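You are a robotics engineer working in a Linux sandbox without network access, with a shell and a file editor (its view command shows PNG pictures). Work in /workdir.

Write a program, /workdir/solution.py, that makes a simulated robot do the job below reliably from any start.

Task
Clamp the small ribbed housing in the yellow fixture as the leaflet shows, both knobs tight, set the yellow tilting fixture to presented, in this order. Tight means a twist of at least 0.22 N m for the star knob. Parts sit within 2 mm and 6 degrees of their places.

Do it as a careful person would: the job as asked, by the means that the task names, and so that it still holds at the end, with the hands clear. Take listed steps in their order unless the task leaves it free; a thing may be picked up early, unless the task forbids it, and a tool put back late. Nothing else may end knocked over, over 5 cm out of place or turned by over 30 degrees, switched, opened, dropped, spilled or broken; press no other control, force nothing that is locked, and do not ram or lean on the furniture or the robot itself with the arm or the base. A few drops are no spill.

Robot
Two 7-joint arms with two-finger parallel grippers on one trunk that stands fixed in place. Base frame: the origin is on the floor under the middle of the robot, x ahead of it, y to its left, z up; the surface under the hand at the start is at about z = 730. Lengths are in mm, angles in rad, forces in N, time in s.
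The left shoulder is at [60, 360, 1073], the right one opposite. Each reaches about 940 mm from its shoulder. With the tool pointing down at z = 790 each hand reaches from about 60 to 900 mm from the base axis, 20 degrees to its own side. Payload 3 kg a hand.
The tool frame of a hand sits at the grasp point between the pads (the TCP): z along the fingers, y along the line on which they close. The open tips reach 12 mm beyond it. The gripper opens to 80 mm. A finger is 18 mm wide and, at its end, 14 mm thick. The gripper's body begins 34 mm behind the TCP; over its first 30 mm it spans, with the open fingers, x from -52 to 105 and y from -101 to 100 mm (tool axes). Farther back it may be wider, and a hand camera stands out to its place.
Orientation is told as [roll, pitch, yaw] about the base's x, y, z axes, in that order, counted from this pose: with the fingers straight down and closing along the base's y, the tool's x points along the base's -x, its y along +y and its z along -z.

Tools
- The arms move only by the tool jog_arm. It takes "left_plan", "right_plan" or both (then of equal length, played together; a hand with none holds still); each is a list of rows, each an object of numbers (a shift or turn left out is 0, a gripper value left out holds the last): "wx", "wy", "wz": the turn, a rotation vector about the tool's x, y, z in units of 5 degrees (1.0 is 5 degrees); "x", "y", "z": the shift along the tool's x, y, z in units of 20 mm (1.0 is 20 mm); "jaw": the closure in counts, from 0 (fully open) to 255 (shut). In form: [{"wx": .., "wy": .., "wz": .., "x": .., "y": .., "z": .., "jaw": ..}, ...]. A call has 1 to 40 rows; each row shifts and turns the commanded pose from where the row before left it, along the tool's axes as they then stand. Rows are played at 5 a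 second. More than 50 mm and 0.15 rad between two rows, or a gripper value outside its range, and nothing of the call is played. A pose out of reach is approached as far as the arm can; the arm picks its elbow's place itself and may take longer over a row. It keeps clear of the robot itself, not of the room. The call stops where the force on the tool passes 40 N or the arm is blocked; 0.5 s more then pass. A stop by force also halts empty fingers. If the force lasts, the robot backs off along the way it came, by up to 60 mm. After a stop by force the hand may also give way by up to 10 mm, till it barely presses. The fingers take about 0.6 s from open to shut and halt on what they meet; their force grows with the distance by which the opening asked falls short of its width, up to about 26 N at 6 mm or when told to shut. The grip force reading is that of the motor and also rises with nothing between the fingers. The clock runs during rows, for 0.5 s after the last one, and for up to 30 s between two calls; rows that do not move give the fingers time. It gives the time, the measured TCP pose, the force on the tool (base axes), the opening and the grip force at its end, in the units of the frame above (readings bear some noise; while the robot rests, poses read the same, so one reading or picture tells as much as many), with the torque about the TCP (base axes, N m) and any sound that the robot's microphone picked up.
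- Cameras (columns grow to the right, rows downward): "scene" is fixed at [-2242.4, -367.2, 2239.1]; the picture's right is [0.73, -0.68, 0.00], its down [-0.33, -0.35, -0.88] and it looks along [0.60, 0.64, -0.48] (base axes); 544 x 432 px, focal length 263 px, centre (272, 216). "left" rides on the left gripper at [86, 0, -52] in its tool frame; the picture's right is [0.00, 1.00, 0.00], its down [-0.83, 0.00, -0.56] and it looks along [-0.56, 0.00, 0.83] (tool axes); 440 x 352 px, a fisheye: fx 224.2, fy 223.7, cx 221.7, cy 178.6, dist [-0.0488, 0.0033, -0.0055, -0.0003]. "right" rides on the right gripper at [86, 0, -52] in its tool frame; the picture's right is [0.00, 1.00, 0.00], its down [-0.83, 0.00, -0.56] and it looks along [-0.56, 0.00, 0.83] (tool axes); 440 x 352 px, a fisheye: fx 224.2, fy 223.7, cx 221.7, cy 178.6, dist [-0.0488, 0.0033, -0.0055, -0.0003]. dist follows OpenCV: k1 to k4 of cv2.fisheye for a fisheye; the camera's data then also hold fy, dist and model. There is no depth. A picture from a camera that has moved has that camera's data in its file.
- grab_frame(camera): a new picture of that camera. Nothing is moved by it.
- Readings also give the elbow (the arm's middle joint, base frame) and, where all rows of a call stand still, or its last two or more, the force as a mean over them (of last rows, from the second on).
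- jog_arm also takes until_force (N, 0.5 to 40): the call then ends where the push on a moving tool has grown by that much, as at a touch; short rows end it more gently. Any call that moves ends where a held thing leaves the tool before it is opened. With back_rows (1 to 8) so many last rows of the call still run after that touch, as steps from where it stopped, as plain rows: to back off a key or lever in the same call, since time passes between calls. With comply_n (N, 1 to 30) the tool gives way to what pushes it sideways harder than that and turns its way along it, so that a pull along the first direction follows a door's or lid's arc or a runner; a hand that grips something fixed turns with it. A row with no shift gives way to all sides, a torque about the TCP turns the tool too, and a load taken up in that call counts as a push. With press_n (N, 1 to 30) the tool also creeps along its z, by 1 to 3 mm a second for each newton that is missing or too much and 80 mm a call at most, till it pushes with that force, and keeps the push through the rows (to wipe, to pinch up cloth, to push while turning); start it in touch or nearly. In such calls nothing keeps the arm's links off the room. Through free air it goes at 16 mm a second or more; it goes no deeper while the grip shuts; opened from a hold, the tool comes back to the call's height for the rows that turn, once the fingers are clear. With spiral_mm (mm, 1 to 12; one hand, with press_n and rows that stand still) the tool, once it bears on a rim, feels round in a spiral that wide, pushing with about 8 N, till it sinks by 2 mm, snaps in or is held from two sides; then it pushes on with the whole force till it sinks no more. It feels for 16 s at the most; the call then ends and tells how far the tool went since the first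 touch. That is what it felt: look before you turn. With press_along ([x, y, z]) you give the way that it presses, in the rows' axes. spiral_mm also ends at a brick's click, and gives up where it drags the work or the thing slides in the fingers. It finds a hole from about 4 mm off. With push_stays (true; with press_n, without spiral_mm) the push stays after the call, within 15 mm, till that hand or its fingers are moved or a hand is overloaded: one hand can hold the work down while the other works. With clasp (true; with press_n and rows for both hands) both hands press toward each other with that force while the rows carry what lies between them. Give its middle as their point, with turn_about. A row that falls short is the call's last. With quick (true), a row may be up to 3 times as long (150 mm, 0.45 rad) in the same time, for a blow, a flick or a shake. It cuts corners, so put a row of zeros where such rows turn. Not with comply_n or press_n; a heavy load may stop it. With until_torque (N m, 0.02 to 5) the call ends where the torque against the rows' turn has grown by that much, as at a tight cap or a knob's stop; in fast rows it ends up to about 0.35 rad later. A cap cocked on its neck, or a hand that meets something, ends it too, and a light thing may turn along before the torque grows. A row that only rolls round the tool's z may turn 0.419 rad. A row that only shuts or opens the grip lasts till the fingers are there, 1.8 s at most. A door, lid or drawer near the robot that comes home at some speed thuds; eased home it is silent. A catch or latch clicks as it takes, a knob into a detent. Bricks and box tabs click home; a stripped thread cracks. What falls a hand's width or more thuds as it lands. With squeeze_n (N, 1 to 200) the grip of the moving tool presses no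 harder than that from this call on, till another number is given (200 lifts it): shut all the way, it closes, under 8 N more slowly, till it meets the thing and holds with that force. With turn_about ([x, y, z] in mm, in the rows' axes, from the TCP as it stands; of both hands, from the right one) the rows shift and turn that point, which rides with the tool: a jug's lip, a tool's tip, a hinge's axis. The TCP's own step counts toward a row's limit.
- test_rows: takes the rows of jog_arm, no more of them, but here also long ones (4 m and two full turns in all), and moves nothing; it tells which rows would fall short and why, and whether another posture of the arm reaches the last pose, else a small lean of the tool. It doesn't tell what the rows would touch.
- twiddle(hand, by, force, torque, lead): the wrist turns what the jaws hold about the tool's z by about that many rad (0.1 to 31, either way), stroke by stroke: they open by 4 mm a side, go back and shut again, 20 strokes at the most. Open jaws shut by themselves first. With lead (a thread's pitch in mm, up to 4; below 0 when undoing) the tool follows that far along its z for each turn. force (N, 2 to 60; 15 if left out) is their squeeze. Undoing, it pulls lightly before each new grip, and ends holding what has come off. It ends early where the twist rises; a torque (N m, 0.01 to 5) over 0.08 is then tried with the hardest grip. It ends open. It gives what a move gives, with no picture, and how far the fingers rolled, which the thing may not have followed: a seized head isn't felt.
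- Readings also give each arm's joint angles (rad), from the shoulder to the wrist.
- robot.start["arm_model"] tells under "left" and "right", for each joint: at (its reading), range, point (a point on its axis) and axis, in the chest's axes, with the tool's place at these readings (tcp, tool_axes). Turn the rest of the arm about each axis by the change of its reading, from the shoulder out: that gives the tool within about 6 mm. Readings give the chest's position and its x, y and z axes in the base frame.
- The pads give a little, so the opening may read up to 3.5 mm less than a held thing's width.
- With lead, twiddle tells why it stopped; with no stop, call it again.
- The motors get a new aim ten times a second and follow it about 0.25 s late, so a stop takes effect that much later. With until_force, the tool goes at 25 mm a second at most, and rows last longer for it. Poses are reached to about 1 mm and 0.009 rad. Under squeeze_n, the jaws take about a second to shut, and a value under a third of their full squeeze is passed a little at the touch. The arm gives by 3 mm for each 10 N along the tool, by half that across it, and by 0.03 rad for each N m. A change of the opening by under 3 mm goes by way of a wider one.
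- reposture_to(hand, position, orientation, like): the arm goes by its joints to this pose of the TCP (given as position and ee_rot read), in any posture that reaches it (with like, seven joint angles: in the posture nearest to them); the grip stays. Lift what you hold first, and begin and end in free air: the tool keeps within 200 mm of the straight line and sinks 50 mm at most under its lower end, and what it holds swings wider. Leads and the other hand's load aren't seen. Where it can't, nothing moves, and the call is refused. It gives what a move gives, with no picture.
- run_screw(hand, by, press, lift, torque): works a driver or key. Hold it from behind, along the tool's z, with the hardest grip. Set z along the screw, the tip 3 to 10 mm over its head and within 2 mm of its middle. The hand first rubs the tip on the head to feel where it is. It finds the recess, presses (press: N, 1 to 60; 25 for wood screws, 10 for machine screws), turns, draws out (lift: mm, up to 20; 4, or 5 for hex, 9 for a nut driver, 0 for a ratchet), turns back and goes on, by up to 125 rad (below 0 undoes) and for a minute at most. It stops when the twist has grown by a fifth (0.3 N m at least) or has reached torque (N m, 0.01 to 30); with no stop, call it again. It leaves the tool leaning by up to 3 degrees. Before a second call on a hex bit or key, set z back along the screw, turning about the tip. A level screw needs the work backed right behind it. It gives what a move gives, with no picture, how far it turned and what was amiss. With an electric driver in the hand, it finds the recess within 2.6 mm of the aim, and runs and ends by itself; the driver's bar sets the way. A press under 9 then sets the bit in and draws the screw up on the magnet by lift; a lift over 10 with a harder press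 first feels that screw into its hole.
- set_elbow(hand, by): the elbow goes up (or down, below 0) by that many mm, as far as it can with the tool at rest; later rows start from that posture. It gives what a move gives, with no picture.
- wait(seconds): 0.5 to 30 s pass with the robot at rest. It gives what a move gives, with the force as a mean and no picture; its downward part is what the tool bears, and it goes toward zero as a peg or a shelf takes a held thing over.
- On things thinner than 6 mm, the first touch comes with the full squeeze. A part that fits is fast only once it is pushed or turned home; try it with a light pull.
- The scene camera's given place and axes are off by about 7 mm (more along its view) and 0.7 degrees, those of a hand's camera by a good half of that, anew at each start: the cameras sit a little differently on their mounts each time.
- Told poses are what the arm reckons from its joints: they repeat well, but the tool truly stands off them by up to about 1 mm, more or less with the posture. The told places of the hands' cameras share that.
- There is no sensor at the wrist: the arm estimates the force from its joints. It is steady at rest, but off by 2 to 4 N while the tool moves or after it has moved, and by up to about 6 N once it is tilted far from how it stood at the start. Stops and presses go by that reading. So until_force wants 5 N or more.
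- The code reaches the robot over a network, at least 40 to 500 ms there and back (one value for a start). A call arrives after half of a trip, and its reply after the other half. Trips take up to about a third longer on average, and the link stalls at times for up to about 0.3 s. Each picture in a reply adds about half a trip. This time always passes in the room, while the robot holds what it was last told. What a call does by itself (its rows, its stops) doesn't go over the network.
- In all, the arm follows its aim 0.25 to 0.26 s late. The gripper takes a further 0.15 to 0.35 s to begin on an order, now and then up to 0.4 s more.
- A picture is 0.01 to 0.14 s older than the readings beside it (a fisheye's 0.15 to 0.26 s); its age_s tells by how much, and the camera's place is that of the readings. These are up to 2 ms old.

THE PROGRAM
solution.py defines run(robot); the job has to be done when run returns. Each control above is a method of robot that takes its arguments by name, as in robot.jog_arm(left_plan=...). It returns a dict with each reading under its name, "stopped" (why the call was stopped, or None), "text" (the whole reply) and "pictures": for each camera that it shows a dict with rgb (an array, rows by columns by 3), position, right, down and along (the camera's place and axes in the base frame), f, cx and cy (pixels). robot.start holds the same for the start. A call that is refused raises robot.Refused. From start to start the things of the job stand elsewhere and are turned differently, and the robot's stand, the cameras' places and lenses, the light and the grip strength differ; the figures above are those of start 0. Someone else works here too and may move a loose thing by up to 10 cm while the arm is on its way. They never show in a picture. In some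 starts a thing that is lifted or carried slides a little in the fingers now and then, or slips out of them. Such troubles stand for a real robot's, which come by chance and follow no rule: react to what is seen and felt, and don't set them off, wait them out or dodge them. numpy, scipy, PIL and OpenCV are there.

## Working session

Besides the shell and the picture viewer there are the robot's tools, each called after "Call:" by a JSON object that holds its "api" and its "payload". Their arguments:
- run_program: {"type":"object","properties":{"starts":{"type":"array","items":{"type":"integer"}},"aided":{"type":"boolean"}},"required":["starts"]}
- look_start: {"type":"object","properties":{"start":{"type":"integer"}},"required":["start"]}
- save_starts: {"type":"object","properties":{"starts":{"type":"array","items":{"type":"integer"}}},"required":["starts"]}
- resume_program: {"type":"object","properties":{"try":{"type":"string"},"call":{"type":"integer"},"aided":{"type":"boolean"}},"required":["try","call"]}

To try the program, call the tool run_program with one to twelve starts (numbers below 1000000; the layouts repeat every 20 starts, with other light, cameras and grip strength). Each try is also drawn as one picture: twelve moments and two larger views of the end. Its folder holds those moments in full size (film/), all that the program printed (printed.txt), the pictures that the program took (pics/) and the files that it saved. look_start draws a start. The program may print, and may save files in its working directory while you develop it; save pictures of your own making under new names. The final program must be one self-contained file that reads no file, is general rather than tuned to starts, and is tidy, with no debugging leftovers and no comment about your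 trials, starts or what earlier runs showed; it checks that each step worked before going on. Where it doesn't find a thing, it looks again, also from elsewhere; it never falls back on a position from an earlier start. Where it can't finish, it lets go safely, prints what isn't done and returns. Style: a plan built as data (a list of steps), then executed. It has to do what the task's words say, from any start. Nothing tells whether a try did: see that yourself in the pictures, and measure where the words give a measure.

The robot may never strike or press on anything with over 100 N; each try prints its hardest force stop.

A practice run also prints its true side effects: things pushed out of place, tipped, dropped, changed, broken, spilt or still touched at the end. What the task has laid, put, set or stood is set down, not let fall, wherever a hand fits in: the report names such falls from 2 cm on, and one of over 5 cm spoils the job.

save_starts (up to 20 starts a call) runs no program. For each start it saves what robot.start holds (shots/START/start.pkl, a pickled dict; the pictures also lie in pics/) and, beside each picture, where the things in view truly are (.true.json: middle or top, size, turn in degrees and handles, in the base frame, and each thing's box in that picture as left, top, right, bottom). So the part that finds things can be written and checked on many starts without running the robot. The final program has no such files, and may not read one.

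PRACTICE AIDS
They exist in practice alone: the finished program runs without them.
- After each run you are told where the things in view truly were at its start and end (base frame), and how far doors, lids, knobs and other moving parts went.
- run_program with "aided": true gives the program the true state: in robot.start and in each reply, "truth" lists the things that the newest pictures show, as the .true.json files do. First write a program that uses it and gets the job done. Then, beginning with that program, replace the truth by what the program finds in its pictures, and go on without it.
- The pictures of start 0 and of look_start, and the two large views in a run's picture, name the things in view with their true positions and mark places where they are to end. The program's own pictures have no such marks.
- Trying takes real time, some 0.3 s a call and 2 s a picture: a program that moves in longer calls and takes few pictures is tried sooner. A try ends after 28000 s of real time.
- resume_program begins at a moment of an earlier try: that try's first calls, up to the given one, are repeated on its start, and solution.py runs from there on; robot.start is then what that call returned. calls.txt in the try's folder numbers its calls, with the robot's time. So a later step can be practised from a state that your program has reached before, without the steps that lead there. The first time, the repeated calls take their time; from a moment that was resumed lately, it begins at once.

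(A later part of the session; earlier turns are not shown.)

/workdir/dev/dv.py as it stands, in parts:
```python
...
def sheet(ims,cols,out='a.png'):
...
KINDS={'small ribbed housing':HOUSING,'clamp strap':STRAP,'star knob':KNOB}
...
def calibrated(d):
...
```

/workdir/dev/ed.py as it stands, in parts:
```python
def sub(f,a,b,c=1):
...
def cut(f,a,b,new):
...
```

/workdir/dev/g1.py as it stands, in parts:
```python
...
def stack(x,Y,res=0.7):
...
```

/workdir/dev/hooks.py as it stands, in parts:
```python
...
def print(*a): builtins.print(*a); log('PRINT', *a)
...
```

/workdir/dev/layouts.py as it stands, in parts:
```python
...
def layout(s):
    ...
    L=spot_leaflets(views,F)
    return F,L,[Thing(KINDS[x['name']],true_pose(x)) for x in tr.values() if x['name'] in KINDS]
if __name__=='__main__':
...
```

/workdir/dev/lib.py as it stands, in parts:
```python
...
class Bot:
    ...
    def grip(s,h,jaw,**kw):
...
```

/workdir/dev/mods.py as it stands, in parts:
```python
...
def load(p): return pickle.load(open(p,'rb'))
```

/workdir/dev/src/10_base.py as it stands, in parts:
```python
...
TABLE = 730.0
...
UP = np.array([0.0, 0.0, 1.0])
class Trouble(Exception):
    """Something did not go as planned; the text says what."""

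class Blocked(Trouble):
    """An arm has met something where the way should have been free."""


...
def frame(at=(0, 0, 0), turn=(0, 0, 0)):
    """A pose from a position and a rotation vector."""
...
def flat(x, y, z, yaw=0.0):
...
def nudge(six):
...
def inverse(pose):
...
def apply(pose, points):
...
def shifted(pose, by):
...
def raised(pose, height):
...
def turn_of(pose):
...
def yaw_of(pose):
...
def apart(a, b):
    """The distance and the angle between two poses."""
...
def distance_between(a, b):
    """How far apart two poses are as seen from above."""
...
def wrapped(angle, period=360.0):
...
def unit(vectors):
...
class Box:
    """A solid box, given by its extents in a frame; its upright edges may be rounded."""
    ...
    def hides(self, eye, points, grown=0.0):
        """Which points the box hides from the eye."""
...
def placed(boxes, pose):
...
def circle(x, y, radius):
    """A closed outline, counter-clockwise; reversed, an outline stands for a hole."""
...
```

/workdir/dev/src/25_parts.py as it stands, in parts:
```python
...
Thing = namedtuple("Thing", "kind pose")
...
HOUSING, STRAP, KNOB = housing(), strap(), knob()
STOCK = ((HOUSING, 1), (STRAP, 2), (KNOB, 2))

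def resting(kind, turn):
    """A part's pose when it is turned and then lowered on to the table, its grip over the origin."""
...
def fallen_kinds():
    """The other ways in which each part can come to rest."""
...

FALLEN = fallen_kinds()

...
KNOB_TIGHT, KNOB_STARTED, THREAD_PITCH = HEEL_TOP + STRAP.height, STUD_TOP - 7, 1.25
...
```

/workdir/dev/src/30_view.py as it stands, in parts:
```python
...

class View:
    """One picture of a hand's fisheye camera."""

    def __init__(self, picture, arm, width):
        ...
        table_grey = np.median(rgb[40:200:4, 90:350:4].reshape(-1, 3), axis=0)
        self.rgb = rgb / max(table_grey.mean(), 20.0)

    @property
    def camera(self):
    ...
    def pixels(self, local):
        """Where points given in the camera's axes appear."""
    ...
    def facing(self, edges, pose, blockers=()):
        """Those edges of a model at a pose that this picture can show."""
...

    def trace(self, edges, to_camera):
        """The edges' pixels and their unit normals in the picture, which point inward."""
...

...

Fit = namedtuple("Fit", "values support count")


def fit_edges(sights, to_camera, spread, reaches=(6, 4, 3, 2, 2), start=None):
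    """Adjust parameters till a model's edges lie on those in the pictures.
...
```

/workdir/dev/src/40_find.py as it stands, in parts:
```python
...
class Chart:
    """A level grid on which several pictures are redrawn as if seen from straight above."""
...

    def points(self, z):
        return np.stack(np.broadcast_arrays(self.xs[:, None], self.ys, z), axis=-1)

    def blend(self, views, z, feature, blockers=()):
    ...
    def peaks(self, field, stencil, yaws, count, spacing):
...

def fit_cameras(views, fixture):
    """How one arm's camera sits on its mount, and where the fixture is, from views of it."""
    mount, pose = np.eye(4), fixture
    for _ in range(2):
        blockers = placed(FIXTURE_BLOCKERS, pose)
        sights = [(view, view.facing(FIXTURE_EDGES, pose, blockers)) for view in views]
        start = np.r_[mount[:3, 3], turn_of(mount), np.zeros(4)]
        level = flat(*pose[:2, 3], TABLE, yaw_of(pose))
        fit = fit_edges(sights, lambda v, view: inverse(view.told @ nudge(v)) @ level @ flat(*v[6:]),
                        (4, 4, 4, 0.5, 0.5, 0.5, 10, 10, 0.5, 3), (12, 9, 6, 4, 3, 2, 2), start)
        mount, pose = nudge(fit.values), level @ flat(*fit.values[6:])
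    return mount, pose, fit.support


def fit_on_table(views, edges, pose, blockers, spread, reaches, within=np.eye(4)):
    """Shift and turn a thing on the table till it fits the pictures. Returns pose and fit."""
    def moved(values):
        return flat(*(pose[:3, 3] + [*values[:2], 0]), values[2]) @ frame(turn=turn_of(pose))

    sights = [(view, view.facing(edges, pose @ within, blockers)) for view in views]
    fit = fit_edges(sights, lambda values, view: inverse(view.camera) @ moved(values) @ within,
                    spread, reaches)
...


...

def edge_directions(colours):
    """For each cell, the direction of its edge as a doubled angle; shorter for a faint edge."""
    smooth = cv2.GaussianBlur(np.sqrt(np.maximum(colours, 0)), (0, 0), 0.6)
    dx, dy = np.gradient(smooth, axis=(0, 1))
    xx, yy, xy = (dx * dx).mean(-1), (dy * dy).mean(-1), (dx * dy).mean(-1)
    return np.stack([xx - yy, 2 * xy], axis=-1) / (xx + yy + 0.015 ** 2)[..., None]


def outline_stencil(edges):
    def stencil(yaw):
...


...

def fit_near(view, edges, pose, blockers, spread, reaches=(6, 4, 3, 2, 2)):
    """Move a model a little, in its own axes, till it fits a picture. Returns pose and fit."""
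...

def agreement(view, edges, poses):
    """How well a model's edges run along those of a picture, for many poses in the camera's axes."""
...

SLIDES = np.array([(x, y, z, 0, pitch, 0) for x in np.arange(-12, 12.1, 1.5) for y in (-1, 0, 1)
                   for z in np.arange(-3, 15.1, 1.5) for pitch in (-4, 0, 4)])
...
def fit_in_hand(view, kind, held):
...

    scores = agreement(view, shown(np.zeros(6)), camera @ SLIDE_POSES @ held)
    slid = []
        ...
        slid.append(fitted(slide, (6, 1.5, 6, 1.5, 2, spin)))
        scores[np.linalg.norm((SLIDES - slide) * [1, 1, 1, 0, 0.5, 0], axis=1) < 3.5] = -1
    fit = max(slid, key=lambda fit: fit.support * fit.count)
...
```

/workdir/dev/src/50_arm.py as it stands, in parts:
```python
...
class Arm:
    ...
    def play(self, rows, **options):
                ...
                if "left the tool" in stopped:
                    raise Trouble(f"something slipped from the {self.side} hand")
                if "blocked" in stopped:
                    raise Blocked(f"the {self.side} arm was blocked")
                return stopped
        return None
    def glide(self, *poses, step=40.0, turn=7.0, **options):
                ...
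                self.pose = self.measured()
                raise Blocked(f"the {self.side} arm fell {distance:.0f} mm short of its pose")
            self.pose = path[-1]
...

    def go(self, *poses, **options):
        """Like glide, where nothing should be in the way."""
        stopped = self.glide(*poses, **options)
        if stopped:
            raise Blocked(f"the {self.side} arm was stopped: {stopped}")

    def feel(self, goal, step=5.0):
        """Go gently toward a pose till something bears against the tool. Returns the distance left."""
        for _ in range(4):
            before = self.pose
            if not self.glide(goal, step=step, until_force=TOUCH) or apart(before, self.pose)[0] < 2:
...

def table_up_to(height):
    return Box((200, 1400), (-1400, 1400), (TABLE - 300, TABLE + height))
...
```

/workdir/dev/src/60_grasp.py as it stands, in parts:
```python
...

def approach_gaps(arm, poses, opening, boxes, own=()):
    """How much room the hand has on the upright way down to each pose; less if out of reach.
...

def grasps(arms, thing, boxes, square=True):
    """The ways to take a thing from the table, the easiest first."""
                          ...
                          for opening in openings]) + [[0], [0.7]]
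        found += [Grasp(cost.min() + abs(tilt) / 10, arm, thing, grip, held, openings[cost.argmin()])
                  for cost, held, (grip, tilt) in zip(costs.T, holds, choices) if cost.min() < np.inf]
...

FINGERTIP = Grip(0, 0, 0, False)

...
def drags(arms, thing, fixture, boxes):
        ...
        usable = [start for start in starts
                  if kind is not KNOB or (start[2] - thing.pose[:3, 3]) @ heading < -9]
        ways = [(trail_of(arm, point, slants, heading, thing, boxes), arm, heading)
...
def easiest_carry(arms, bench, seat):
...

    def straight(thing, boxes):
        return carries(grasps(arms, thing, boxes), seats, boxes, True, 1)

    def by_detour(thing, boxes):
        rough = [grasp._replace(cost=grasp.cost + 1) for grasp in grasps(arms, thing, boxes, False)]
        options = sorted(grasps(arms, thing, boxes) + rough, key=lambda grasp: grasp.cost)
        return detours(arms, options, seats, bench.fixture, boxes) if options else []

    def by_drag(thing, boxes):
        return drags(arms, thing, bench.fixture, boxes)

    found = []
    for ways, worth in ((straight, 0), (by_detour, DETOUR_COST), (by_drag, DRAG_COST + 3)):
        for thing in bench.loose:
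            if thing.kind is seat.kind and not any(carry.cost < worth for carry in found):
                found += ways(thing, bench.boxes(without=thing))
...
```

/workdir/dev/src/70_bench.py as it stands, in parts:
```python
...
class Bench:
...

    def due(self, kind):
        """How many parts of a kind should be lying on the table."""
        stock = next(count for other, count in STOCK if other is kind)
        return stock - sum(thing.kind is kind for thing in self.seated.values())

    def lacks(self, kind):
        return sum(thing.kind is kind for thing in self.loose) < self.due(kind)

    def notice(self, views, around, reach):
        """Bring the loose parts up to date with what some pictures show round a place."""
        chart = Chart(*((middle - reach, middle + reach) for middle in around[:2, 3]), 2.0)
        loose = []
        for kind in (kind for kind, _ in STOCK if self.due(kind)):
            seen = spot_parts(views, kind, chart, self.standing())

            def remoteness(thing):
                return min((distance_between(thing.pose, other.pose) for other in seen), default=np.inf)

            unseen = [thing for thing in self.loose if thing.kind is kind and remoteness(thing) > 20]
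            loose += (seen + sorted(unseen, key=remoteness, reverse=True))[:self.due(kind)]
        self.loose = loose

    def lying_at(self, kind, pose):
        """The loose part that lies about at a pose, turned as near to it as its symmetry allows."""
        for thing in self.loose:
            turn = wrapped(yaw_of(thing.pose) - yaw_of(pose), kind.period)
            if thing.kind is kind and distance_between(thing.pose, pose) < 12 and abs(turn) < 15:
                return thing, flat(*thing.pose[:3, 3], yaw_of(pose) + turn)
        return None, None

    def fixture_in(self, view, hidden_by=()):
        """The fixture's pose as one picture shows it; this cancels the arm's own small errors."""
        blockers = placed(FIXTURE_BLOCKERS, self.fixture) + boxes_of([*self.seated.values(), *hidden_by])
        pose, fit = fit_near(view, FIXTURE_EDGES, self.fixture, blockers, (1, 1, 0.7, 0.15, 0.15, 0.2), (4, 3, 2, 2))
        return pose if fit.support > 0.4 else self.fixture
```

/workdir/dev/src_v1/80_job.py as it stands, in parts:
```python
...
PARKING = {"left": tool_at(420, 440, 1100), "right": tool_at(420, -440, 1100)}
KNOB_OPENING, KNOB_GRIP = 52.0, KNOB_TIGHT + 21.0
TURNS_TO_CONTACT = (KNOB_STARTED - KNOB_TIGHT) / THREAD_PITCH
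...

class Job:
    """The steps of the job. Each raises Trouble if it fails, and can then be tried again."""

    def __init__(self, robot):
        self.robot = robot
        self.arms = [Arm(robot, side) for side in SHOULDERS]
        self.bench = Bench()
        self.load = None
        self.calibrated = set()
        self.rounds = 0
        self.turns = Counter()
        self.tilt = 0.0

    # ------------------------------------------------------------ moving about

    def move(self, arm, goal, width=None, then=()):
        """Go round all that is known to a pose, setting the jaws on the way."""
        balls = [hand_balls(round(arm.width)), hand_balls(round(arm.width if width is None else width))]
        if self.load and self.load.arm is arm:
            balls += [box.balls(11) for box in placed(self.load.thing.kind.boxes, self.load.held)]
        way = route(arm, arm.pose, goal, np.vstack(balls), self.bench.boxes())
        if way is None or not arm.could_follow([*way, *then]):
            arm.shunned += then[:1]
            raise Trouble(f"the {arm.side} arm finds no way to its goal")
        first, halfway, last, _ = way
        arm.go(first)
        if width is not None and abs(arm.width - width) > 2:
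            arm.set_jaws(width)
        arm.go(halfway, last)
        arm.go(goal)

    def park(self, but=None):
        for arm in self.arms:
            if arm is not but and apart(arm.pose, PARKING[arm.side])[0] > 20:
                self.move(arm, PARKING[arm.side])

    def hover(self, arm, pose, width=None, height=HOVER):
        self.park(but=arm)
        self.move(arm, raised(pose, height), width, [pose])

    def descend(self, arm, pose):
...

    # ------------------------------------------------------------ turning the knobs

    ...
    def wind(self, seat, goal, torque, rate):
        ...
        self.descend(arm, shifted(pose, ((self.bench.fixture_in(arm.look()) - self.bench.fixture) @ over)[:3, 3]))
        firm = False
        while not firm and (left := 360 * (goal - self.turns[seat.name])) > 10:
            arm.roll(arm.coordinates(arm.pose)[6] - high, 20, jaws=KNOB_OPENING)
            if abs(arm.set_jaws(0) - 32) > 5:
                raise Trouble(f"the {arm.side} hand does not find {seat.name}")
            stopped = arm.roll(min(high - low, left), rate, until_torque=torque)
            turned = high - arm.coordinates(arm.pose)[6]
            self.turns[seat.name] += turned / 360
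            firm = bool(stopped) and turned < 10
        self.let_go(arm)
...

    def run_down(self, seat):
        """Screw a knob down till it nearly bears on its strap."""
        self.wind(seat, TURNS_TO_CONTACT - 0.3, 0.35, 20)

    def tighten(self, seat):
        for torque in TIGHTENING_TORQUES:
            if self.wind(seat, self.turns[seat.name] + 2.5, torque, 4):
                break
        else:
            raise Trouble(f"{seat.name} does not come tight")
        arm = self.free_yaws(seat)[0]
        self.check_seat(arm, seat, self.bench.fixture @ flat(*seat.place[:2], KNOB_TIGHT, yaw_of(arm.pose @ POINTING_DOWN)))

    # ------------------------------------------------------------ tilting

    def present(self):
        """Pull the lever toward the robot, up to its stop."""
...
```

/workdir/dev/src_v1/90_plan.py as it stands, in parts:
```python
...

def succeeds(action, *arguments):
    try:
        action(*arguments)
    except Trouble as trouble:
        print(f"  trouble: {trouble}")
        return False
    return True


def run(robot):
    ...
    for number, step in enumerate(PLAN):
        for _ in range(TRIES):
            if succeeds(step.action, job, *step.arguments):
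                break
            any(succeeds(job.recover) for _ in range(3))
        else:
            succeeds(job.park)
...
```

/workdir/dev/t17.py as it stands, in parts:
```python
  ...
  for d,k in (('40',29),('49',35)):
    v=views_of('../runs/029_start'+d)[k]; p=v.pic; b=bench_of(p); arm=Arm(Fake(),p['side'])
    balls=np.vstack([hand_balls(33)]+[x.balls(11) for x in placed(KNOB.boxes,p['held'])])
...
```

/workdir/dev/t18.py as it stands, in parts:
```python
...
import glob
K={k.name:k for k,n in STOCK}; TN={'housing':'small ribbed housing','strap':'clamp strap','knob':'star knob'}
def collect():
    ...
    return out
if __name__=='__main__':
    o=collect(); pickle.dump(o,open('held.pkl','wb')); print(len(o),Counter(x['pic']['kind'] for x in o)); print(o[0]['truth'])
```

View /workdir/dev/a.png

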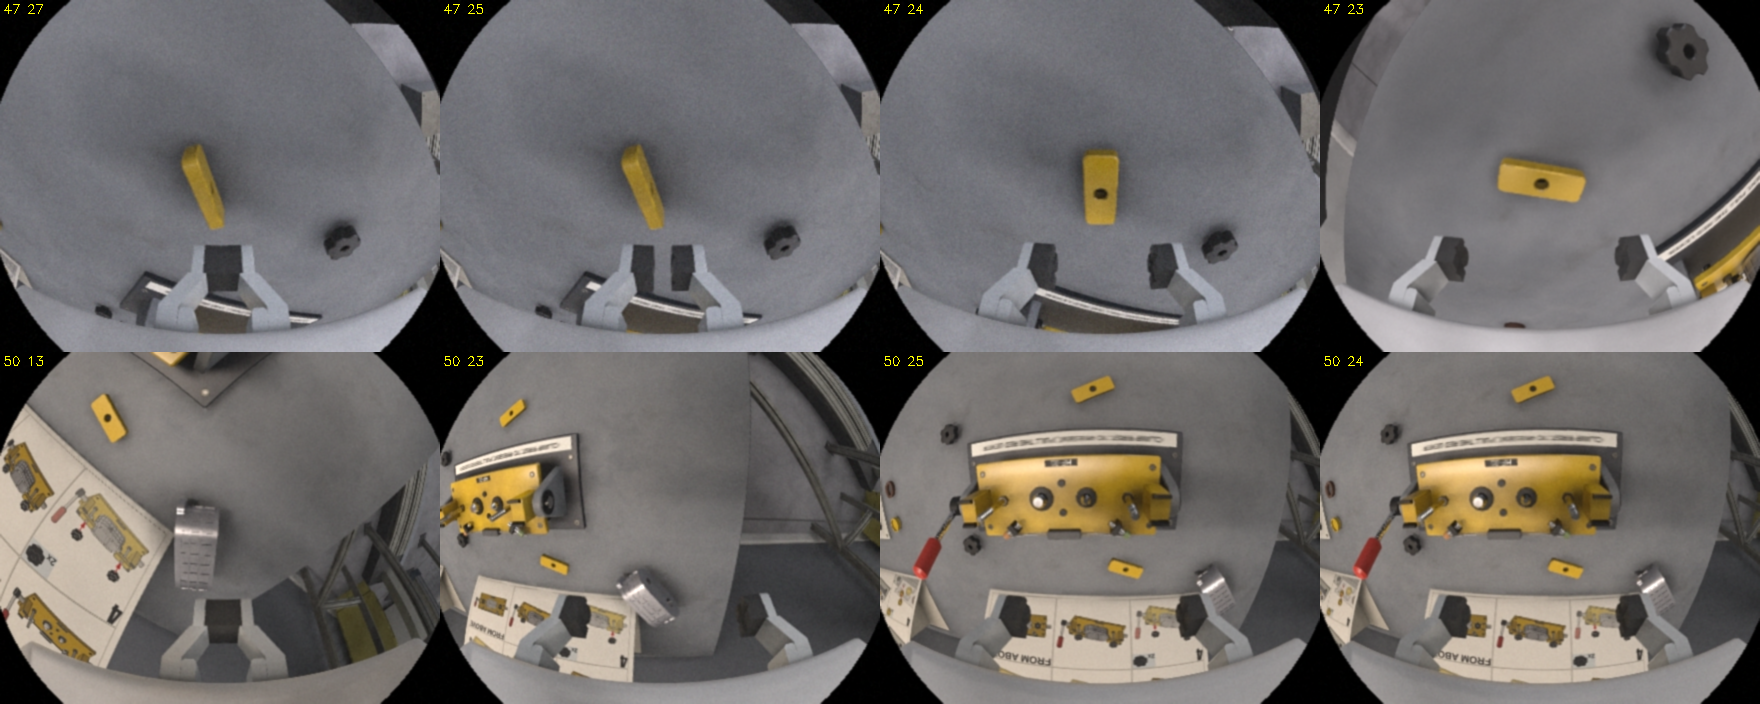

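```bash
cd /workdir/dev
cat > /tmp/e.py <<'E'
import sys; sys.path.insert(0,'/workdir/dev')
from ed import *
# ---- base
sub('src/10_base.py','''class Blocked(Trouble):
    """An arm has met something where the way should have been free."""
''','''def succeeds(action, *arguments):
    """Whether an action goes through; a trouble is reported."""
    try:
        action(*arguments)
    except Trouble as trouble:
        print(f"  trouble: {trouble}")
        return False
    return True
''')
sub('src/25_parts.py','STOCK = ((HOUSING, 1), (STRAP, 2), (KNOB, 2))','STOCK = {HOUSING.name: 1, STRAP.name: 2, KNOB.name: 2}')
sub('src/25_parts.py','FALLEN = fallen_kinds()','KINDS = [HOUSING, STRAP, KNOB, *fallen_kinds()]')
# ---- view
sub('src/30_view.py','''class View:''','''def edge_directions(colours):
    """For each cell, the direction of its edge as a doubled angle; shorter for a faint edge."""
    smooth = cv2.GaussianBlur(np.sqrt(np.maximum(colours, 0)), (0, 0), 0.6)
    dx, dy = np.gradient(smooth, axis=(0, 1))
    xx, yy, xy = (dx * dx).mean(-1), (dy * dy).mean(-1), (dx * dy).mean(-1)
    return np.stack([xx - yy, 2 * xy], axis=-1) / (xx + yy + 0.015 ** 2)[..., None]


class View:''')
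sub('src/30_view.py','''        self.rgb = rgb / max(table_grey.mean(), 20.0)
''','''        self.rgb = rgb / max(table_grey.mean(), 20.0)
        self.directions = cv2.GaussianBlur(edge_directions(self.rgb), (0, 0), 2.0)
''')
sub('src/30_view.py','''    def trace(self''','''    def agreement(self, edges, poses):
        """How well a model's edges run along the picture's, for many poses in the camera's axes."""
        turns, shifts = poses[:, :3, :3].transpose(0, 2, 1), poses[:, None, :3, 3]
        here, ahead = (self.pixels(points @ turns + shifts)
                       for points in (edges.points, edges.points + 0.3 * edges.along))
        right, down = np.moveaxis(unit(ahead - here), -1, 0)
        seen = cv2.remap(self.directions, here.astype(np.float32), None, cv2.INTER_LINEAR)
        return np.sum(seen[..., 0] * (right ** 2 - down ** 2) - seen[..., 1] * 2 * right * down, 1)

    def trace(self''')
# ---- find
cut('src/40_find.py','def edge_directions','def outline_stencil','')
cut('src/40_find.py','def agreement','SLIDES = ','')
sub('src/40_find.py','agreement(view, shown(np.zeros(6)), camera @ SLIDE_POSES @ held)','view.agreement(shown(np.zeros(6)), camera @ SLIDE_POSES @ held)')
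sub('src/40_find.py','axis=1) < 3.5] = -1','axis=1) < 3.5] = -np.inf')
sub('src/40_find.py','''    def points(self, z):''','''    @classmethod
    def around(cls, place, reach, cell):
        return cls(*((middle - reach, middle + reach) for middle in place[:2, 3]), cell)

    def points(self, z):''')
cut('src/40_find.py','def fit_cameras','def fit_on_table','''def fit_cameras(views, fixture):
    """How one arm's camera sits on its mount, and where the fixture is, from views of it."""
    def fitted(pose):
        mount = np.eye(4)
        for _ in range(2):
            blockers = placed(FIXTURE_BLOCKERS, pose)
            sights = [(view, view.facing(FIXTURE_EDGES, pose, blockers)) for view in views]
            fit = fit_edges(
                sights, lambda v, view: inverse(view.told @ nudge(v)) @ pose @ flat(*v[6:]),
                (4, 4, 4, 0.5, 0.5, 0.5, 10, 10, 0.5, 3), (12, 9, 6, 4, 3, 2, 2),
                np.r_[mount[:3, 3], turn_of(mount), np.zeros(4)])
            mount, found = nudge(fit.values), pose @ flat(*fit.values[6:])
            pose = flat(*found[:2, 3], TABLE, yaw_of(found))
        return mount, found, fit.support

    guesses = [flat(*(fixture[:2, 3] + shift), TABLE, yaw_of(fixture))
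               for shift in ((0, 0), (6, 6), (-6, 6), (6, -6), (-6, -6))]
    return max(map(fitted, guesses), key=lambda result: result[2])


''')
sub('src/40_find.py','''def fit_near(''','''def strangers(views, chart, known):
    """Points of the table where the pictures show something beside the known boxes."""
    def edginess(colours):
        return np.linalg.norm(edge_directions(colours), axis=-1, keepdims=True) ** 4

    grown = [Box(*((-half, half) for half in box.half + 8), pose=box.middle) for box in known]
    field, _ = chart.blend(views, TABLE + 15, edginess, grown)
    blob = patches(((-20, 20), (-20, 20), 1), *(
        ((x - 10, x + 10), (y - 10, y + 10), -0.2) for x, y in circle(0, 0, 85)[::3]))
    return [np.array([x, y, TABLE]) for score, x, y, _ in chart.peaks(field, blob, [0], 4, 70)
            if score > 0.08]


def fit_part(views, kind, pose, blockers):
    """A part's pose on the table, and how much of it the pictures bear out beyond chance."""
    for reaches in ((6, 4, 3), (3, 2, 2)):
        pose, fit = fit_on_table(views, kind.edges, pose, blockers + placed(kind.walls, pose),
                                 (3, 3, 5), reaches)
    return pose, fit


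def identify(views, name, spot, blockers):
    """The part of a name that lies at a spot, whichever way up, or None."""
    found = []
    for kind in (kind for kind in KINDS if kind.name == name):
        radius = np.linalg.norm(kind.edges.points[:, :2], axis=1).max()
        reach = 3 * round(4 + radius / 12)
        shifts = np.array([frame(point) for point in
                           Chart(*[(-reach, reach + 1)] * 2, 3.0).points(0).reshape(-1, 3)])
        guesses = []
        for yaw in np.arange(0, kind.period, 240 / radius):
            pose, scores = flat(*spot, yaw), np.zeros(len(shifts))
            for view in views:
                edges = view.facing(kind.edges[::3], pose, blockers + placed(kind.walls, pose))
                if len(edges):
                    scores += view.agreement(edges, inverse(view.camera) @ shifts @ pose)
            guesses.append((scores.max(), shifts[scores.argmax()] @ pose))
        for _, guess in sorted(guesses, key=lambda guess: guess[0])[-3:]:
            pose, fit = fit_part(views, kind, guess, blockers)
            found.append(((fit.support - 0.2) * fit.count, fit.support, Thing(kind, pose)))
    _, support, thing = max(found, key=lambda entry: entry[0])
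    return thing if support > PLAINLY_SEEN else None


def fit_near(''')
sub('src/30_view.py','''Fit = namedtuple("Fit", "values support count")''','''Fit = namedtuple("Fit", "values support count")
PLAINLY_SEEN = 0.4''')
# ---- arm
sub('src/50_arm.py','''                if "blocked" in stopped:
                    raise Blocked(f"the {self.side} arm was blocked")
''','')
sub('src/50_arm.py','''                raise Blocked(f"the {self.side} arm fell {distance:.0f} mm short of its pose")''','''                return f"it fell {distance:.0f} mm and {angle:.0f} degrees short"''')
cut('src/50_arm.py','    def go(self','    def feel','''    def go(self, *poses, **options):
        """Like glide, where nothing should be in the way; if something is, the arm backs off."""
        path = self.path([self.pose, *poses], 10.0, 2.0)
        stopped = self.glide(*poses, **options)
        if stopped:
            reached = np.argmin([sum(apart(pose, self.pose)) for pose in path])
            self.glide(path[max(reached - 5, 0)])
            raise Trouble(f"the {self.side} arm was stopped: {stopped}")

''')
sub('src/50_arm.py','''def table_up_to''','''def viewpoints(arm, spot, boxes):
    """A few poses from which an arm's camera sees a spot on the table from different sides."""
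    poses, sides = [], []
    for height, yaw in itertools.product((100, 140, 190, 250), range(0, 360, 20)):
        pose = arm.drawn_in(tool_at(*spot[:2], TABLE + height, yaw))
        eye = (pose @ CAMERA)[:3, 3]
        side = unit((eye - spot)[:2])
        if (all(side @ other < 0.1 for other in sides) and arm.reaches(pose)
                and not any(box.hides(eye, spot + 15 * UP) for box in boxes)
                and arm.clearances([pose], hand_balls(FULLY_OPEN), boxes)[0] > 15):
            poses.append(pose)
            sides.append(side)
    return sorted(poses, key=lambda pose: arm.coordinates(pose)[6])


def table_up_to''')
# ---- grasp
sub('src/60_grasp.py','''        found += [Grasp(cost.min() + abs(tilt) / 10, arm''','''        found += [Grasp(cost.min() + tilt_cost(tilt), arm''')
sub('src/60_grasp.py','''def grasps(''','''def tilt_cost(tilt):
    """A tilt is a nuisance, the more so if it gives the camera a grazing view of the part."""
    return abs(tilt) / 10 + max(-tilt - 10, 0) / 6


def grasps(''')
sub('src/60_grasp.py','''FINGERTIP = Grip''','''def rightings(arms, thing, fixture, boxes):
    """Ways to set a fallen part down so that it can be righted or, failing that, in the open."""
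    (turn, shove), found = thing.kind.righting, []
    options = grasps(arms, thing, boxes)
    for angle, extra in ((turn, 0), (0, DETOUR_COST)):
        rest = resting(thing.kind, frame(turn=(0, angle, 0)))
        for yaw in range(0, 360, 180 if shove else 30):
            swept = boxes + [box for y, _ in shove[-1:]
                             for box in placed(boxes, frame(apply(flat(0, 0, 0, yaw), (0, -y, 0))))]
            stops = [flat(*spot, yaw) @ rest for spot in free_spots(arms, fixture, swept)[:3]]
            found += [carry._replace(cost=carry.cost + DETOUR_COST + extra)
                      for carry in (carries(options, stops, swept, False, 1) if stops else [])]
        if found:
            break
    return found


FINGERTIP = Grip''')
sub('src/60_grasp.py','if kind is not KNOB or','if kind.name != KNOB.name or')
cut('src/60_grasp.py','    def straight(','    def by_drag','''    def straight(thing, boxes):
        if thing.kind.righting:
            return []
        return carries(grasps(arms, thing, boxes), seats, boxes, True, 1)

    def by_detour(thing, boxes):
        if thing.kind.righting:
            return rightings(arms, thing, bench.fixture, boxes)
        rough = [grasp._replace(cost=grasp.cost + 1) for grasp in grasps(arms, thing, boxes, False)]
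        options = sorted(grasps(arms, thing, boxes) + rough, key=lambda grasp: grasp.cost)
        return detours(arms, options, seats, bench.fixture, boxes) if options else []

''')
sub('src/60_grasp.py','''        for thing in bench.loose:
            if thing.kind is seat.kind and not any(''','''        for thing in bench.lying(seat.kind):
            if not any(''')
# ---- bench
cut('src/70_bench.py','    def due(','    def fixture_in','''    def due(self, kind):
        """How many parts of a kind should be lying on the table."""
        return STOCK[kind.name] - sum(thing.kind.name == kind.name for thing in self.seated.values())

    def lying(self, kind):
        return [thing for thing in self.loose if thing.kind.name == kind.name]

    def lacks(self, kind):
        return len(self.lying(kind)) < self.due(kind)

    def notice(self, views, around, reach):
        """Bring the upright loose parts up to date with what some pictures show round a place."""
        def remoteness(thing, others):
            return min((distance_between(thing.pose, other.pose) for other in others), default=np.inf)

        chart, loose = Chart.around(around, reach, 2.0), []
        for kind in filter(self.due, (HOUSING, STRAP, KNOB)):
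            fallen = [thing for thing in self.lying(kind) if thing.kind.righting]
            seen = [thing for thing in spot_parts(views, kind, chart, self.standing())
                    if remoteness(thing, fallen) > 20]
            unseen = [thing for thing in self.lying(kind) if remoteness(thing, seen) > 20]
            unseen.sort(key=lambda thing: -remoteness(thing, seen))
            loose += (seen + unseen)[:self.due(kind)]
        self.loose = loose

    def look_again(self, view, thing):
        """A part as a closer picture shows it, turned as near to its old pose as its symmetry
        allows; None if it is no longer there."""
        self.forget(thing)
        if thing.kind.righting:
            pose, fit = fit_part([view], thing.kind, thing.pose, self.standing())
            self.loose += [Thing(thing.kind, pose)] * bool(fit.support > 0.75 * PLAINLY_SEEN)
        self.notice([view], thing.pose, 150)
        for other in self.loose:
            turn = wrapped(yaw_of(other.pose) - yaw_of(thing.pose), thing.kind.period)
            if other.kind is thing.kind and distance_between(other.pose, thing.pose) < 12 and abs(turn) < 15:
                self.forget(other)
                self.loose.append(Thing(other.kind, flat(*other.pose[:3, 3], yaw_of(thing.pose) + turn)))
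                return self.loose[-1]
        return None

''')
E
python /tmp/e.py; python - <<'E'
import sys; sys.path.insert(0,'/workdir/dev')
from ed import *
cut('src/80_job.py','class Job:','    # ------------------------------------------------------------ turning the knobs','''class Job:
    """The steps of the job. Each raises Trouble if it fails, and can then be tried again."""

    def __init__(self, robot):
        self.robot = robot
        self.arms = [Arm(robot, side) for side in SHOULDERS]
        self.bench = Bench()
        self.load = None
        self.touched = None
        self.calibrated = set()
        self.rounds = 0
        self.turns = Counter()
        self.tilt = 0.0

    # ------------------------------------------------------------ moving about

    def move(self, arm, goal, width=None, then=()):
        """Go round all that is known to a pose, setting the jaws on the way."""
        balls = [hand_balls(round(arm.width)), hand_balls(round(width or arm.width))]
        if self.load and self.load.arm is arm:
            balls += [box.balls(11) for box in placed(self.load.thing.kind.boxes, self.load.held)]
        way = route(arm, arm.pose, goal, np.vstack(balls), self.bench.boxes())
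        if way is None or not arm.could_follow([*way, *then]):
            raise Trouble(f"the {arm.side} arm finds no way to its goal")
        first, halfway, last, _ = way
        arm.go(first)
        if width is not None and abs(arm.width - width) > 2:
            arm.set_jaws(width)
        arm.go(halfway, last)
        arm.go(goal)

    def park(self, but=None):
        for arm in self.arms:
            if arm is not but and apart(arm.pose, PARKING[arm.side])[0] > 20:
                self.move(arm, PARKING[arm.side])

    def hover(self, arm, pose, width=None, height=HOVER):
        """Come to rest over a pose; if the arm cannot, it shuns that pose from then on."""
        self.park(but=arm)
        try:
            self.move(arm, raised(pose, height), width, [pose])
        except Slip:
            raise
        except Trouble:
            arm.shunned.append(pose)
            raise

    def descend(self, arm, pose):
        if arm.feel(pose) > 3:
            arm.shunned.append(pose)
            raise Trouble(f"the {arm.side} hand met something on its way down")

    def let_go(self, arm):
        arm.set_jaws(release_width(arm.width))
        self.load = None
        arm.go(raised(arm.pose, HOVER), step=15)

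    def recover(self):
        """After a trouble: set down what is held, let go of what is fixed, and see what is where."""
        if self.load and self.load.arm.width > 3:
            self.lay_aside()
        self.load = None
        for arm in self.arms:
            if arm.width > 3 and arm.read("gripper_force") > 8:
                arm.set_jaws(release_width(arm.width))
        if self.touched:
            grasp, self.touched = self.touched, None
            self.look_for(grasp.arm, grasp.thing.kind, grasp.arm.pose)

    # ------------------------------------------------------------ looking about

    def looks_from(self, arm, poses):
        """Pictures from those of some poses that the arm can come to."""
        self.park(but=arm)
        views = []
        for pose in map(arm.drawn_in, poses):
            if (arm.clearances([pose], hand_balls(FULLY_OPEN), self.bench.boxes())[0] > 5
                    and succeeds(self.move, arm, pose, FULLY_OPEN)):
                views.append(arm.look())
        return views

    def overviews(self, arm):
        """Poses high over the arm's half of the table; they differ from round to round."""
        side = np.sign(arm.shoulder[1])
        x, z, pitch = ((0, 320, 25), (-130, 270, 20), (10, 250, 10))[self.rounds % 3]
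        return [self.bench.fixture @ tool_at(x, side * y, z, 0, pitch) for y in (290, 50)]

    def find_fixture(self):
        views = [View(self.robot.start["pictures"][arm.side], arm, arm.width) for arm in self.arms]
        for arm, y in itertools.product(self.arms, (400, 150)):
            if spot_fixture(views) is None:
                arm.go(tool_at(560, np.sign(arm.shoulder[1]) * y, 1150, 0, 10))
                views.append(arm.look())
        self.bench.fixture = spot_fixture(views)
        if self.bench.fixture is None:
            raise Trouble("the fixture is not to be seen")
        self.bench.leaflets = spot_leaflets(views, self.bench.fixture)

    def calibrate(self, arm, views):
        """Learn how an arm's camera sits on its mount. Returns the pictures taken for it."""
        side, fixture = np.sign(arm.shoulder[1]), self.bench.fixture
        places = ((-10, 165, 0), (0, 215, side * 55), (0, 215, -side * 90))
        close = self.looks_from(arm, [fixture @ tool_at(x, 0, z, yaw) for x, z, yaw in places])
        mount, fixture, support = fit_cameras(views + close, fixture)
        if support < 0.6 or len(views + close) < 4:
            raise Trouble(f"the {arm.side} camera's pictures do not fit the fixture")
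        arm.mount, self.bench.fixture = mount, fixture
        self.calibrated.add(arm)
        return close

    def survey(self):
        """Look over the whole table with both hands. Returns the pictures."""
        bench, views = self.bench, []
        arms = sorted(self.arms, key=lambda arm: -apart(arm.pose, PARKING[arm.side])[0])
        tours = [(arm, self.overviews(arm)) for arm in arms]
        self.rounds += 1
        for arm, poses in tours:
            own = self.looks_from(arm, poses)
            views += own if arm in self.calibrated else own + self.calibrate(arm, own)
        bench.leaflets = spot_leaflets(views, bench.fixture) or bench.leaflets
        bench.loose = [thing for thing in bench.loose if thing.kind.righting]
        bench.notice(views, bench.fixture, SURVEY_REACH)
        return views

    def examine(self, kind, views, around, reach):
        """While a part is missing, look closely at what else the pictures show on the table."""
        bench = self.bench
        for spot in strangers(views, Chart.around(around, reach, 2.0), bench.boxes()):
            if bench.lacks(kind):
                arm = min(self.arms, key=lambda arm: np.linalg.norm(arm.shoulder - spot))
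                close = self.looks_from(arm, viewpoints(arm, spot, bench.boxes()))
                thing = identify(close, kind.name, spot, bench.boxes())
                bench.loose += [thing] if thing else []

    def look_for(self, arm, kind, place):
        """Look round a place for a part that has gone astray there."""
        above = [tool_at(*place[:2, 3], TABLE + height, yaw, 20)
                 for height, yaw in ((210, 0), (300, -np.sign(arm.shoulder[1]) * 60))]
        self.examine(kind, self.looks_from(arm, above), place, 200)

    # ------------------------------------------------------------ handling parts

    def install(self, seat):
        """Bring a part to its seat, by way of a better place on the table if need be."""
        for _ in range(10):
            if seat.name in self.bench.seated:
                return
            if self.bench.lacks(seat.kind):
                self.examine(seat.kind, self.survey(), self.bench.fixture, SURVEY_REACH)
            carry = easiest_carry(self.arms, self.bench, seat)
            if carry is None:
                self.bench.loose = []
                for arm in self.arms:
                    arm.shunned.clear()
                raise Trouble(f"no {seat.kind.name} is in sight and within reach")
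            grasp = self.approach(carry)
            if grasp is None:
                continue
            if len(carry.trail):
                self.drag(grasp, carry.trail)
            else:
                self.take(grasp)
                if carry.seated:
                    self.insert(seat, carry.destination)
                else:
                    self.lay_down(carry.destination, shove=True)
            self.touched = None
        raise Trouble(f"{seat.name} has not come to its seat")

    def approach(self, carry):
        """Hover over a part and look. Returns the grasp on it as seen, or None if the plan is stale."""
        grasp, arm, planned = carry.grasp, carry.grasp.arm, carry.grasp.thing
        self.hover(arm, tool_pose(grasp), grasp.opening)
        thing = self.bench.look_again(arm.look(), planned)
        if thing is None:
            if self.bench.lacks(planned.kind):
                self.look_for(arm, planned.kind, planned.pose)
            return None
        grasp = grasp._replace(thing=thing)
        if len(carry.trail):
            return grasp if apart(tool_pose(grasp), carry.trail[0])[0] < 2 else None
        boxes = self.bench.boxes(without=thing)
        room = approach_gaps(arm, tool_pose(grasp)[None], grasp.opening, boxes)[0]
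        return grasp if room >= LEAST_GAP else None

    def touch(self, grasp):
        """Note that a part is about to be disturbed, so that its place is no longer known."""
        self.bench.forget(grasp.thing)
        self.touched = grasp

    def drag(self, grasp, trail):
        """Draw a part along the table with a fingertip, from the hover."""
        arm = grasp.arm
        self.touch(grasp)
        self.descend(arm, raised(trail[0], 5))
        if arm.feel(raised(trail[0], -5), step=3) < 1:
            raise Trouble(f"the {arm.side} fingertip misses the {grasp.thing.kind.name}")
        depth = arm.pose[2, 3] - trail[0, 2, 3] - 1.5
        arm.glide(*raised(trail, depth), until_force=2.5 * TOUCH)
        arm.go(raised(arm.pose, HOVER), step=15)
        self.look_for(arm, grasp.thing.kind, arm.pose)

    def take(self, grasp):
        """Grip a part from the hover, and lift it."""
        arm, pose = grasp.arm, tool_pose(grasp)
        self.touch(grasp)
        arm.go(raised(pose, HOVER - 8))
        self.descend(arm, pose)
        width = arm.set_jaws(0)
        if not (abs(width - grasp.grip.width) < 5 if grasp.grip.square else width > 6):
            arm.shunned.append(pose)
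            raise Trouble(f"the {arm.side} hand closed to {width:.0f} mm on the {grasp.thing.kind.name}")
        self.load = grasp
        arm.go(raised(pose, HOVER), step=15)

    def measure_load(self):
        """See how the part sits in the fingers. Returns the picture."""
        arm, kind = self.load.arm, self.load.thing.kind
        view = arm.look()
        if arm.play([{}]) or arm.width < 3:
            raise Slip(f"the {kind.name} slipped from the {arm.side} hand")
        held, fit = fit_in_hand(view, kind, self.load.held)
        if fit.support < 0.3:
            raise Trouble(f"the {kind.name} sits oddly in the {arm.side} hand")
        self.load = self.load._replace(held=held)
        return view

    def lay_down(self, place, shove=False):
        """Set the held part on the table; a fallen one may then be shoved over."""
        arm, kind = self.load.arm, self.load.thing.kind
        pose = place @ inverse(self.load.held)
        self.hover(arm, pose)
        if arm.feel(raised(pose, -8)) > 28:
            arm.shunned.append(pose)
            raise Trouble(f"the place for the {kind.name} is not free")
        if shove and kind.righting and kind.righting.shove:
            arm.set_jaws(FULLY_OPEN)
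            self.load = None
            arm.go(*(shifted(pose, place[:3, :3] @ (0, y, z)) for y, z in kind.righting.shove), step=5)
        self.let_go(arm)
        if kind.righting:
            self.look_for(arm, kind, place)
        else:
            self.bench.notice([arm.look()], place, 150)

    def lay_aside(self):
        """Set the held part down on a free spot or, failing that, where it came from."""
        boxes = self.bench.boxes()
        spots = free_spots(self.arms, self.bench.fixture, boxes)[:8]
        places = [flat(*spot, yaw) for spot in spots for yaw in range(0, 360, 30)]
        ways = carries([self.load], places, boxes, False, 1) if places else []
        if not (ways and succeeds(self.lay_down, ways[0].destination)) and self.load:
            self.lay_down(flat(*self.load.thing.pose[:2, 3], TABLE, yaw_of(self.load.thing.pose)))

    def aim(self, seat, place):
        """Bring the held part just over its seat, by sight. Returns its seated pose as seen."""
        arm, in_fixture = self.load.arm, inverse(self.bench.fixture) @ place
        for _ in range(3):
            view = self.measure_load()
            carried = arm.pose @ self.load.held
            place = self.bench.fixture_in(view, [Thing(seat.kind, carried)]) @ in_fixture
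            if seat.kind is KNOB:
                place = place @ flat(0, 0, 0, yaw_of(inverse(place) @ carried))
            distance, angle = apart(carried, raised(place, seat.lead + 6))
            arm.go(raised(place, seat.lead + 6) @ inverse(self.load.held), step=10)
            if distance < 1.5 and angle < 1.5:
                break
        return place

    def insert(self, seat, place):
        """Carry the held part to its seat, slide it home, and let go; take it back if it sits badly."""
        arm = self.load.arm
        self.measure_load()
        self.hover(arm, place @ inverse(self.load.held), height=seat.lead + 16)
        for _ in range(3):
            seen = self.aim(seat, place)
            if arm.slide_on(seen @ inverse(self.load.held)):
                break
            arm.go(raised(seen, seat.lead + 10) @ inverse(self.load.held), step=10)
        else:
            raise Trouble(f"{seat.name} does not slide home")
        grasp = self.load._replace(thing=Thing(seat.kind, arm.pose @ self.load.held))
        origin = self.load.thing
        self.let_go(arm)
        if not self.sits(arm, seat, flat(*place[:3, 3], yaw_of(seen))):
            self.hover(arm, tool_pose(grasp), release_width(grasp.grip.width))
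            self.take(grasp)
            self.load = self.load._replace(thing=origin)
            raise Trouble(f"{seat.name} does not sit as it should")

    def sits(self, arm, seat, place):
        """Whether a part is seen on its seat, from where the hand is or else from other sides."""
        if not self.bench.shows_seated(arm.look(), Thing(seat.kind, place)):
            poses = [tool_at(*place[:2, 3], TABLE + 210, yaw) for yaw in (-40, 40)]
            if not any(self.bench.shows_seated(view, Thing(seat.kind, place))
                       for view in self.looks_from(arm, poses)):
                return False
        self.bench.seated[seat.name] = Thing(seat.kind, place)
        return True

''')
sub('src/80_job.py','KNOB_OPENING, KNOB_GRIP','SURVEY_REACH = 520.0\nKNOB_OPENING, KNOB_GRIP')
sub('src/80_job.py','''                raise Trouble(f"the {arm.side} hand does not find {seat.name}")''','''                del self.bench.seated[seat.name], self.turns[seat.name]
                raise Trouble(f"the {arm.side} hand does not find {seat.name}")''')
sub('src/80_job.py','firm = bool(stopped) and turned < 10','firm = "torque" in (stopped or "") and turned < 10')
sub('src/80_job.py','''        firm = False
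        while not firm and (left := 360 * (goal - self.turns[seat.name])) > 10:
''','''        firm = False
        for _ in range(60):
            left = 360 * (goal - self.turns[seat.name])
            if firm or left < 10:
                break
''')
cut('src/80_job.py','    def run_down','    # ------------------------------------------------------------ tilting','''    def run_down(self, seat):
        """Screw a knob down till it nearly bears on its strap; put it on again if it has come off."""
        self.install(seat)
        self.wind(seat, TURNS_TO_CONTACT - 0.3, 0.35, 20)

    def tighten(self, seat):
        if seat.name not in self.bench.seated:
            self.run_down(seat)
        if not any(self.wind(seat, self.turns[seat.name] + 2.5, torque, 4)
                   for torque in TIGHTENING_TORQUES):
            raise Trouble(f"{seat.name} does not come tight")
        place = self.bench.fixture @ flat(*seat.place[:2], KNOB_TIGHT)
        if not self.sits(self.free_yaws(seat)[0], seat, place):
            raise Trouble(f"{seat.name} is not seen down on its strap")

''')
sub('src/10_base.py','''def succeeds''','''class Slip(Trouble):
    """A part has left the fingers."""


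def succeeds''')
sub('src/50_arm.py','raise Trouble(f"something slipped','raise Slip(f"something slipped')
sub('src/60_grasp.py','''def approach_gaps''','''def tool_pose(grasp):
    return grasp.thing.pose @ inverse(grasp.held)


def approach_gaps''')
s=open('/workdir/dev/src/70_bench.py').read().rstrip('\n')+'''

    def shows_seated(self, view, thing):
        """Whether a picture shows a part at a pose on the fixture; a knob may have any yaw."""
        kind = thing.kind
        pose = self.fixture_in(view, [thing]) @ inverse(self.fixture) @ thing.pose
        blockers = placed(FIXTURE_BLOCKERS, self.fixture) + placed(kind.walls, pose)
        fits = [fit_near(view, kind.edges, pose @ flat(0, 0, 0, yaw), blockers, (1, 1, 0.5, 1, 1, 4))[1]
                for yaw in (range(0, 60, 10) if kind is KNOB else [0])]
        fit = max(fits, key=lambda fit: fit.support)
        return fit.support > PLAINLY_SEEN and np.abs(fit.values[:5]).max() < 3.5


'''
open('/workdir/dev/src/70_bench.py','w').write(s)
cut('src/90_plan.py','def succeeds','def run','')
sub('src/90_plan.py','''            any(succeeds(job.recover) for _ in range(3))
''','''            for _ in range(TRIES):
                if succeeds(job.recover):
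                    break
''')
E
sed -i 's/^K={k.name:k for k,n in STOCK}/K={k.name:k for k in (HOUSING,STRAP,KNOB)}/' t18.py; sed -i "s/^KINDS={/TKINDS={/" dv.py; sed -i 's/KINDS\[/TKINDS[/; s/in KINDS/in TKINDS/' layouts.py
cat > t25.py <<'E'
from t17 import *
def bench_at(v,loose=()):
    b=bench_of(v.pic); b.loose=list(loose); return b
if __name__=='__main__':
  for d,pt,near,sv in (('47',(395,-88),[27],[28,29,30,31]),('47',(395,-88),[27],[34,35,36,37]),('50',(816,499),[13],[15,16,17,18]),('50',(816,499),[13],[21,22,23,24])):
    vs=views_of('../runs/029_start'+d); S=[vs[k] for k in sv]; b=bench_at(S[0]); b.notice(S,b.fixture,520)
    t0=time.time(); print(d,pt,strangers(S,Chart.around(b.fixture,520,2.),b.boxes()),time.time()-t0)
    N=[vs[k] for k in near]; st=strangers(N,Chart.around(N[0].tool,200,2.),b.boxes()); print('  near',st)
    t0=time.time(); th=identify(N+S[:2]*0,'strap' if d=='47' else 'housing',st[0],b.boxes()); print('  ',th and (KINDS.index(th.kind) if 0 else [k is th.kind for k in KINDS].index(True),th.pose[:2,3],yaw_of(th.pose)),time.time()-t0)
E
python t25.py
```

```text
47 (395, -88) [array([396.29, -85.48, 730.  ]), array([444.29, 544.52, 730.  ]), array([222.29, 248.52, 730.  ]), array([ 586.29, -351.48,  730.  ])] 2.39335036277771
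  near [array([248.16,  -9.61, 730.  ]), array([384.16, -95.61, 730.  ]), array([530.16, -83.61, 730.  ]), array([364.16,  26.39, 730.  ])]
   (5, array([246.01,   6.76]), 90.59334436054762) 0.16602087020874023
47 (395, -88) [array([400.29,  38.52, 730.  ]), array([ 588.29, -347.48,  730.  ]), array([484.29, 514.52, 730.  ]), array([716.29, 512.52, 730.  ])] 2.1579630374908447
  near [array([376.16,  34.39, 730.  ]), array([248.16,  -9.61, 730.  ]), array([384.16, -95.61, 730.  ]), array([530.16, -83.61, 730.  ])]
   None 0.17999649047851562
50 (816, 499) [array([805.46, 477.16, 730.  ]), array([441.46, 691.16, 730.  ]), array([ 585.46, -202.84,  730.  ]), array([195.46, 457.16, 730.  ])] 2.4695894718170166
  near [array([805.29, 468.94, 730.  ]), array([561.29, 648.94, 730.  ]), array([759.29, 650.94, 730.  ]), array([631.29, 650.94, 730.  ])]
   (4, array([811.69, 494.03]), -141.5757409277011) 1.7695808410644531
50 (816, 499) [array([805.46, 475.16, 730.  ]), array([ 587.46, -196.84,  730.  ]), array([479.46, 663.16, 730.  ]), array([563.46, 729.16, 730.  ])] 2.3126347064971924
  near [array([811.29, 472.94, 730.  ]), array([561.29, 648.94, 730.  ]), array([759.29, 650.94, 730.  ]), array([631.29, 650.94, 730.  ])]
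   (4, array([811.64, 493.99]), -141.57592086531352) 1.9135594367980957
```

```bash
cd /workdir/dev; cat > t26.py <<'E'
from t25 import *
ims=[]
for d,sv in (('47',[28,29,30,31]),('47',[34,35,36,37]),('50',[15,16,17,18])):
    vs=views_of('../runs/029_start'+d); S=[vs[k] for k in sv]; b=bench_at(S[0]); b.notice(S,b.fixture,520)
    ch=Chart.around(b.fixture,520,2.)
    grown = [Box(*((-half, half) for half in box.half + 8), pose=box.middle) for box in b.boxes()]
    rgb,seen=ch.blend(S,TABLE+15,lambda c:c,grown)
    f,_=ch.blend(S,TABLE+15,lambda c:np.linalg.norm(edge_directions(c), axis=-1, keepdims=True) ** 4,grown)
    ims+=[np.clip(rgb[::-1,::-1,::-1]*110,0,255).astype(np.uint8),np.repeat((f[::-1,::-1]*255).astype(np.uint8),3,2)]
sheet(ims[::2]+ims[1::2],3)
E
python t26.py
```

```text
(no output)
```

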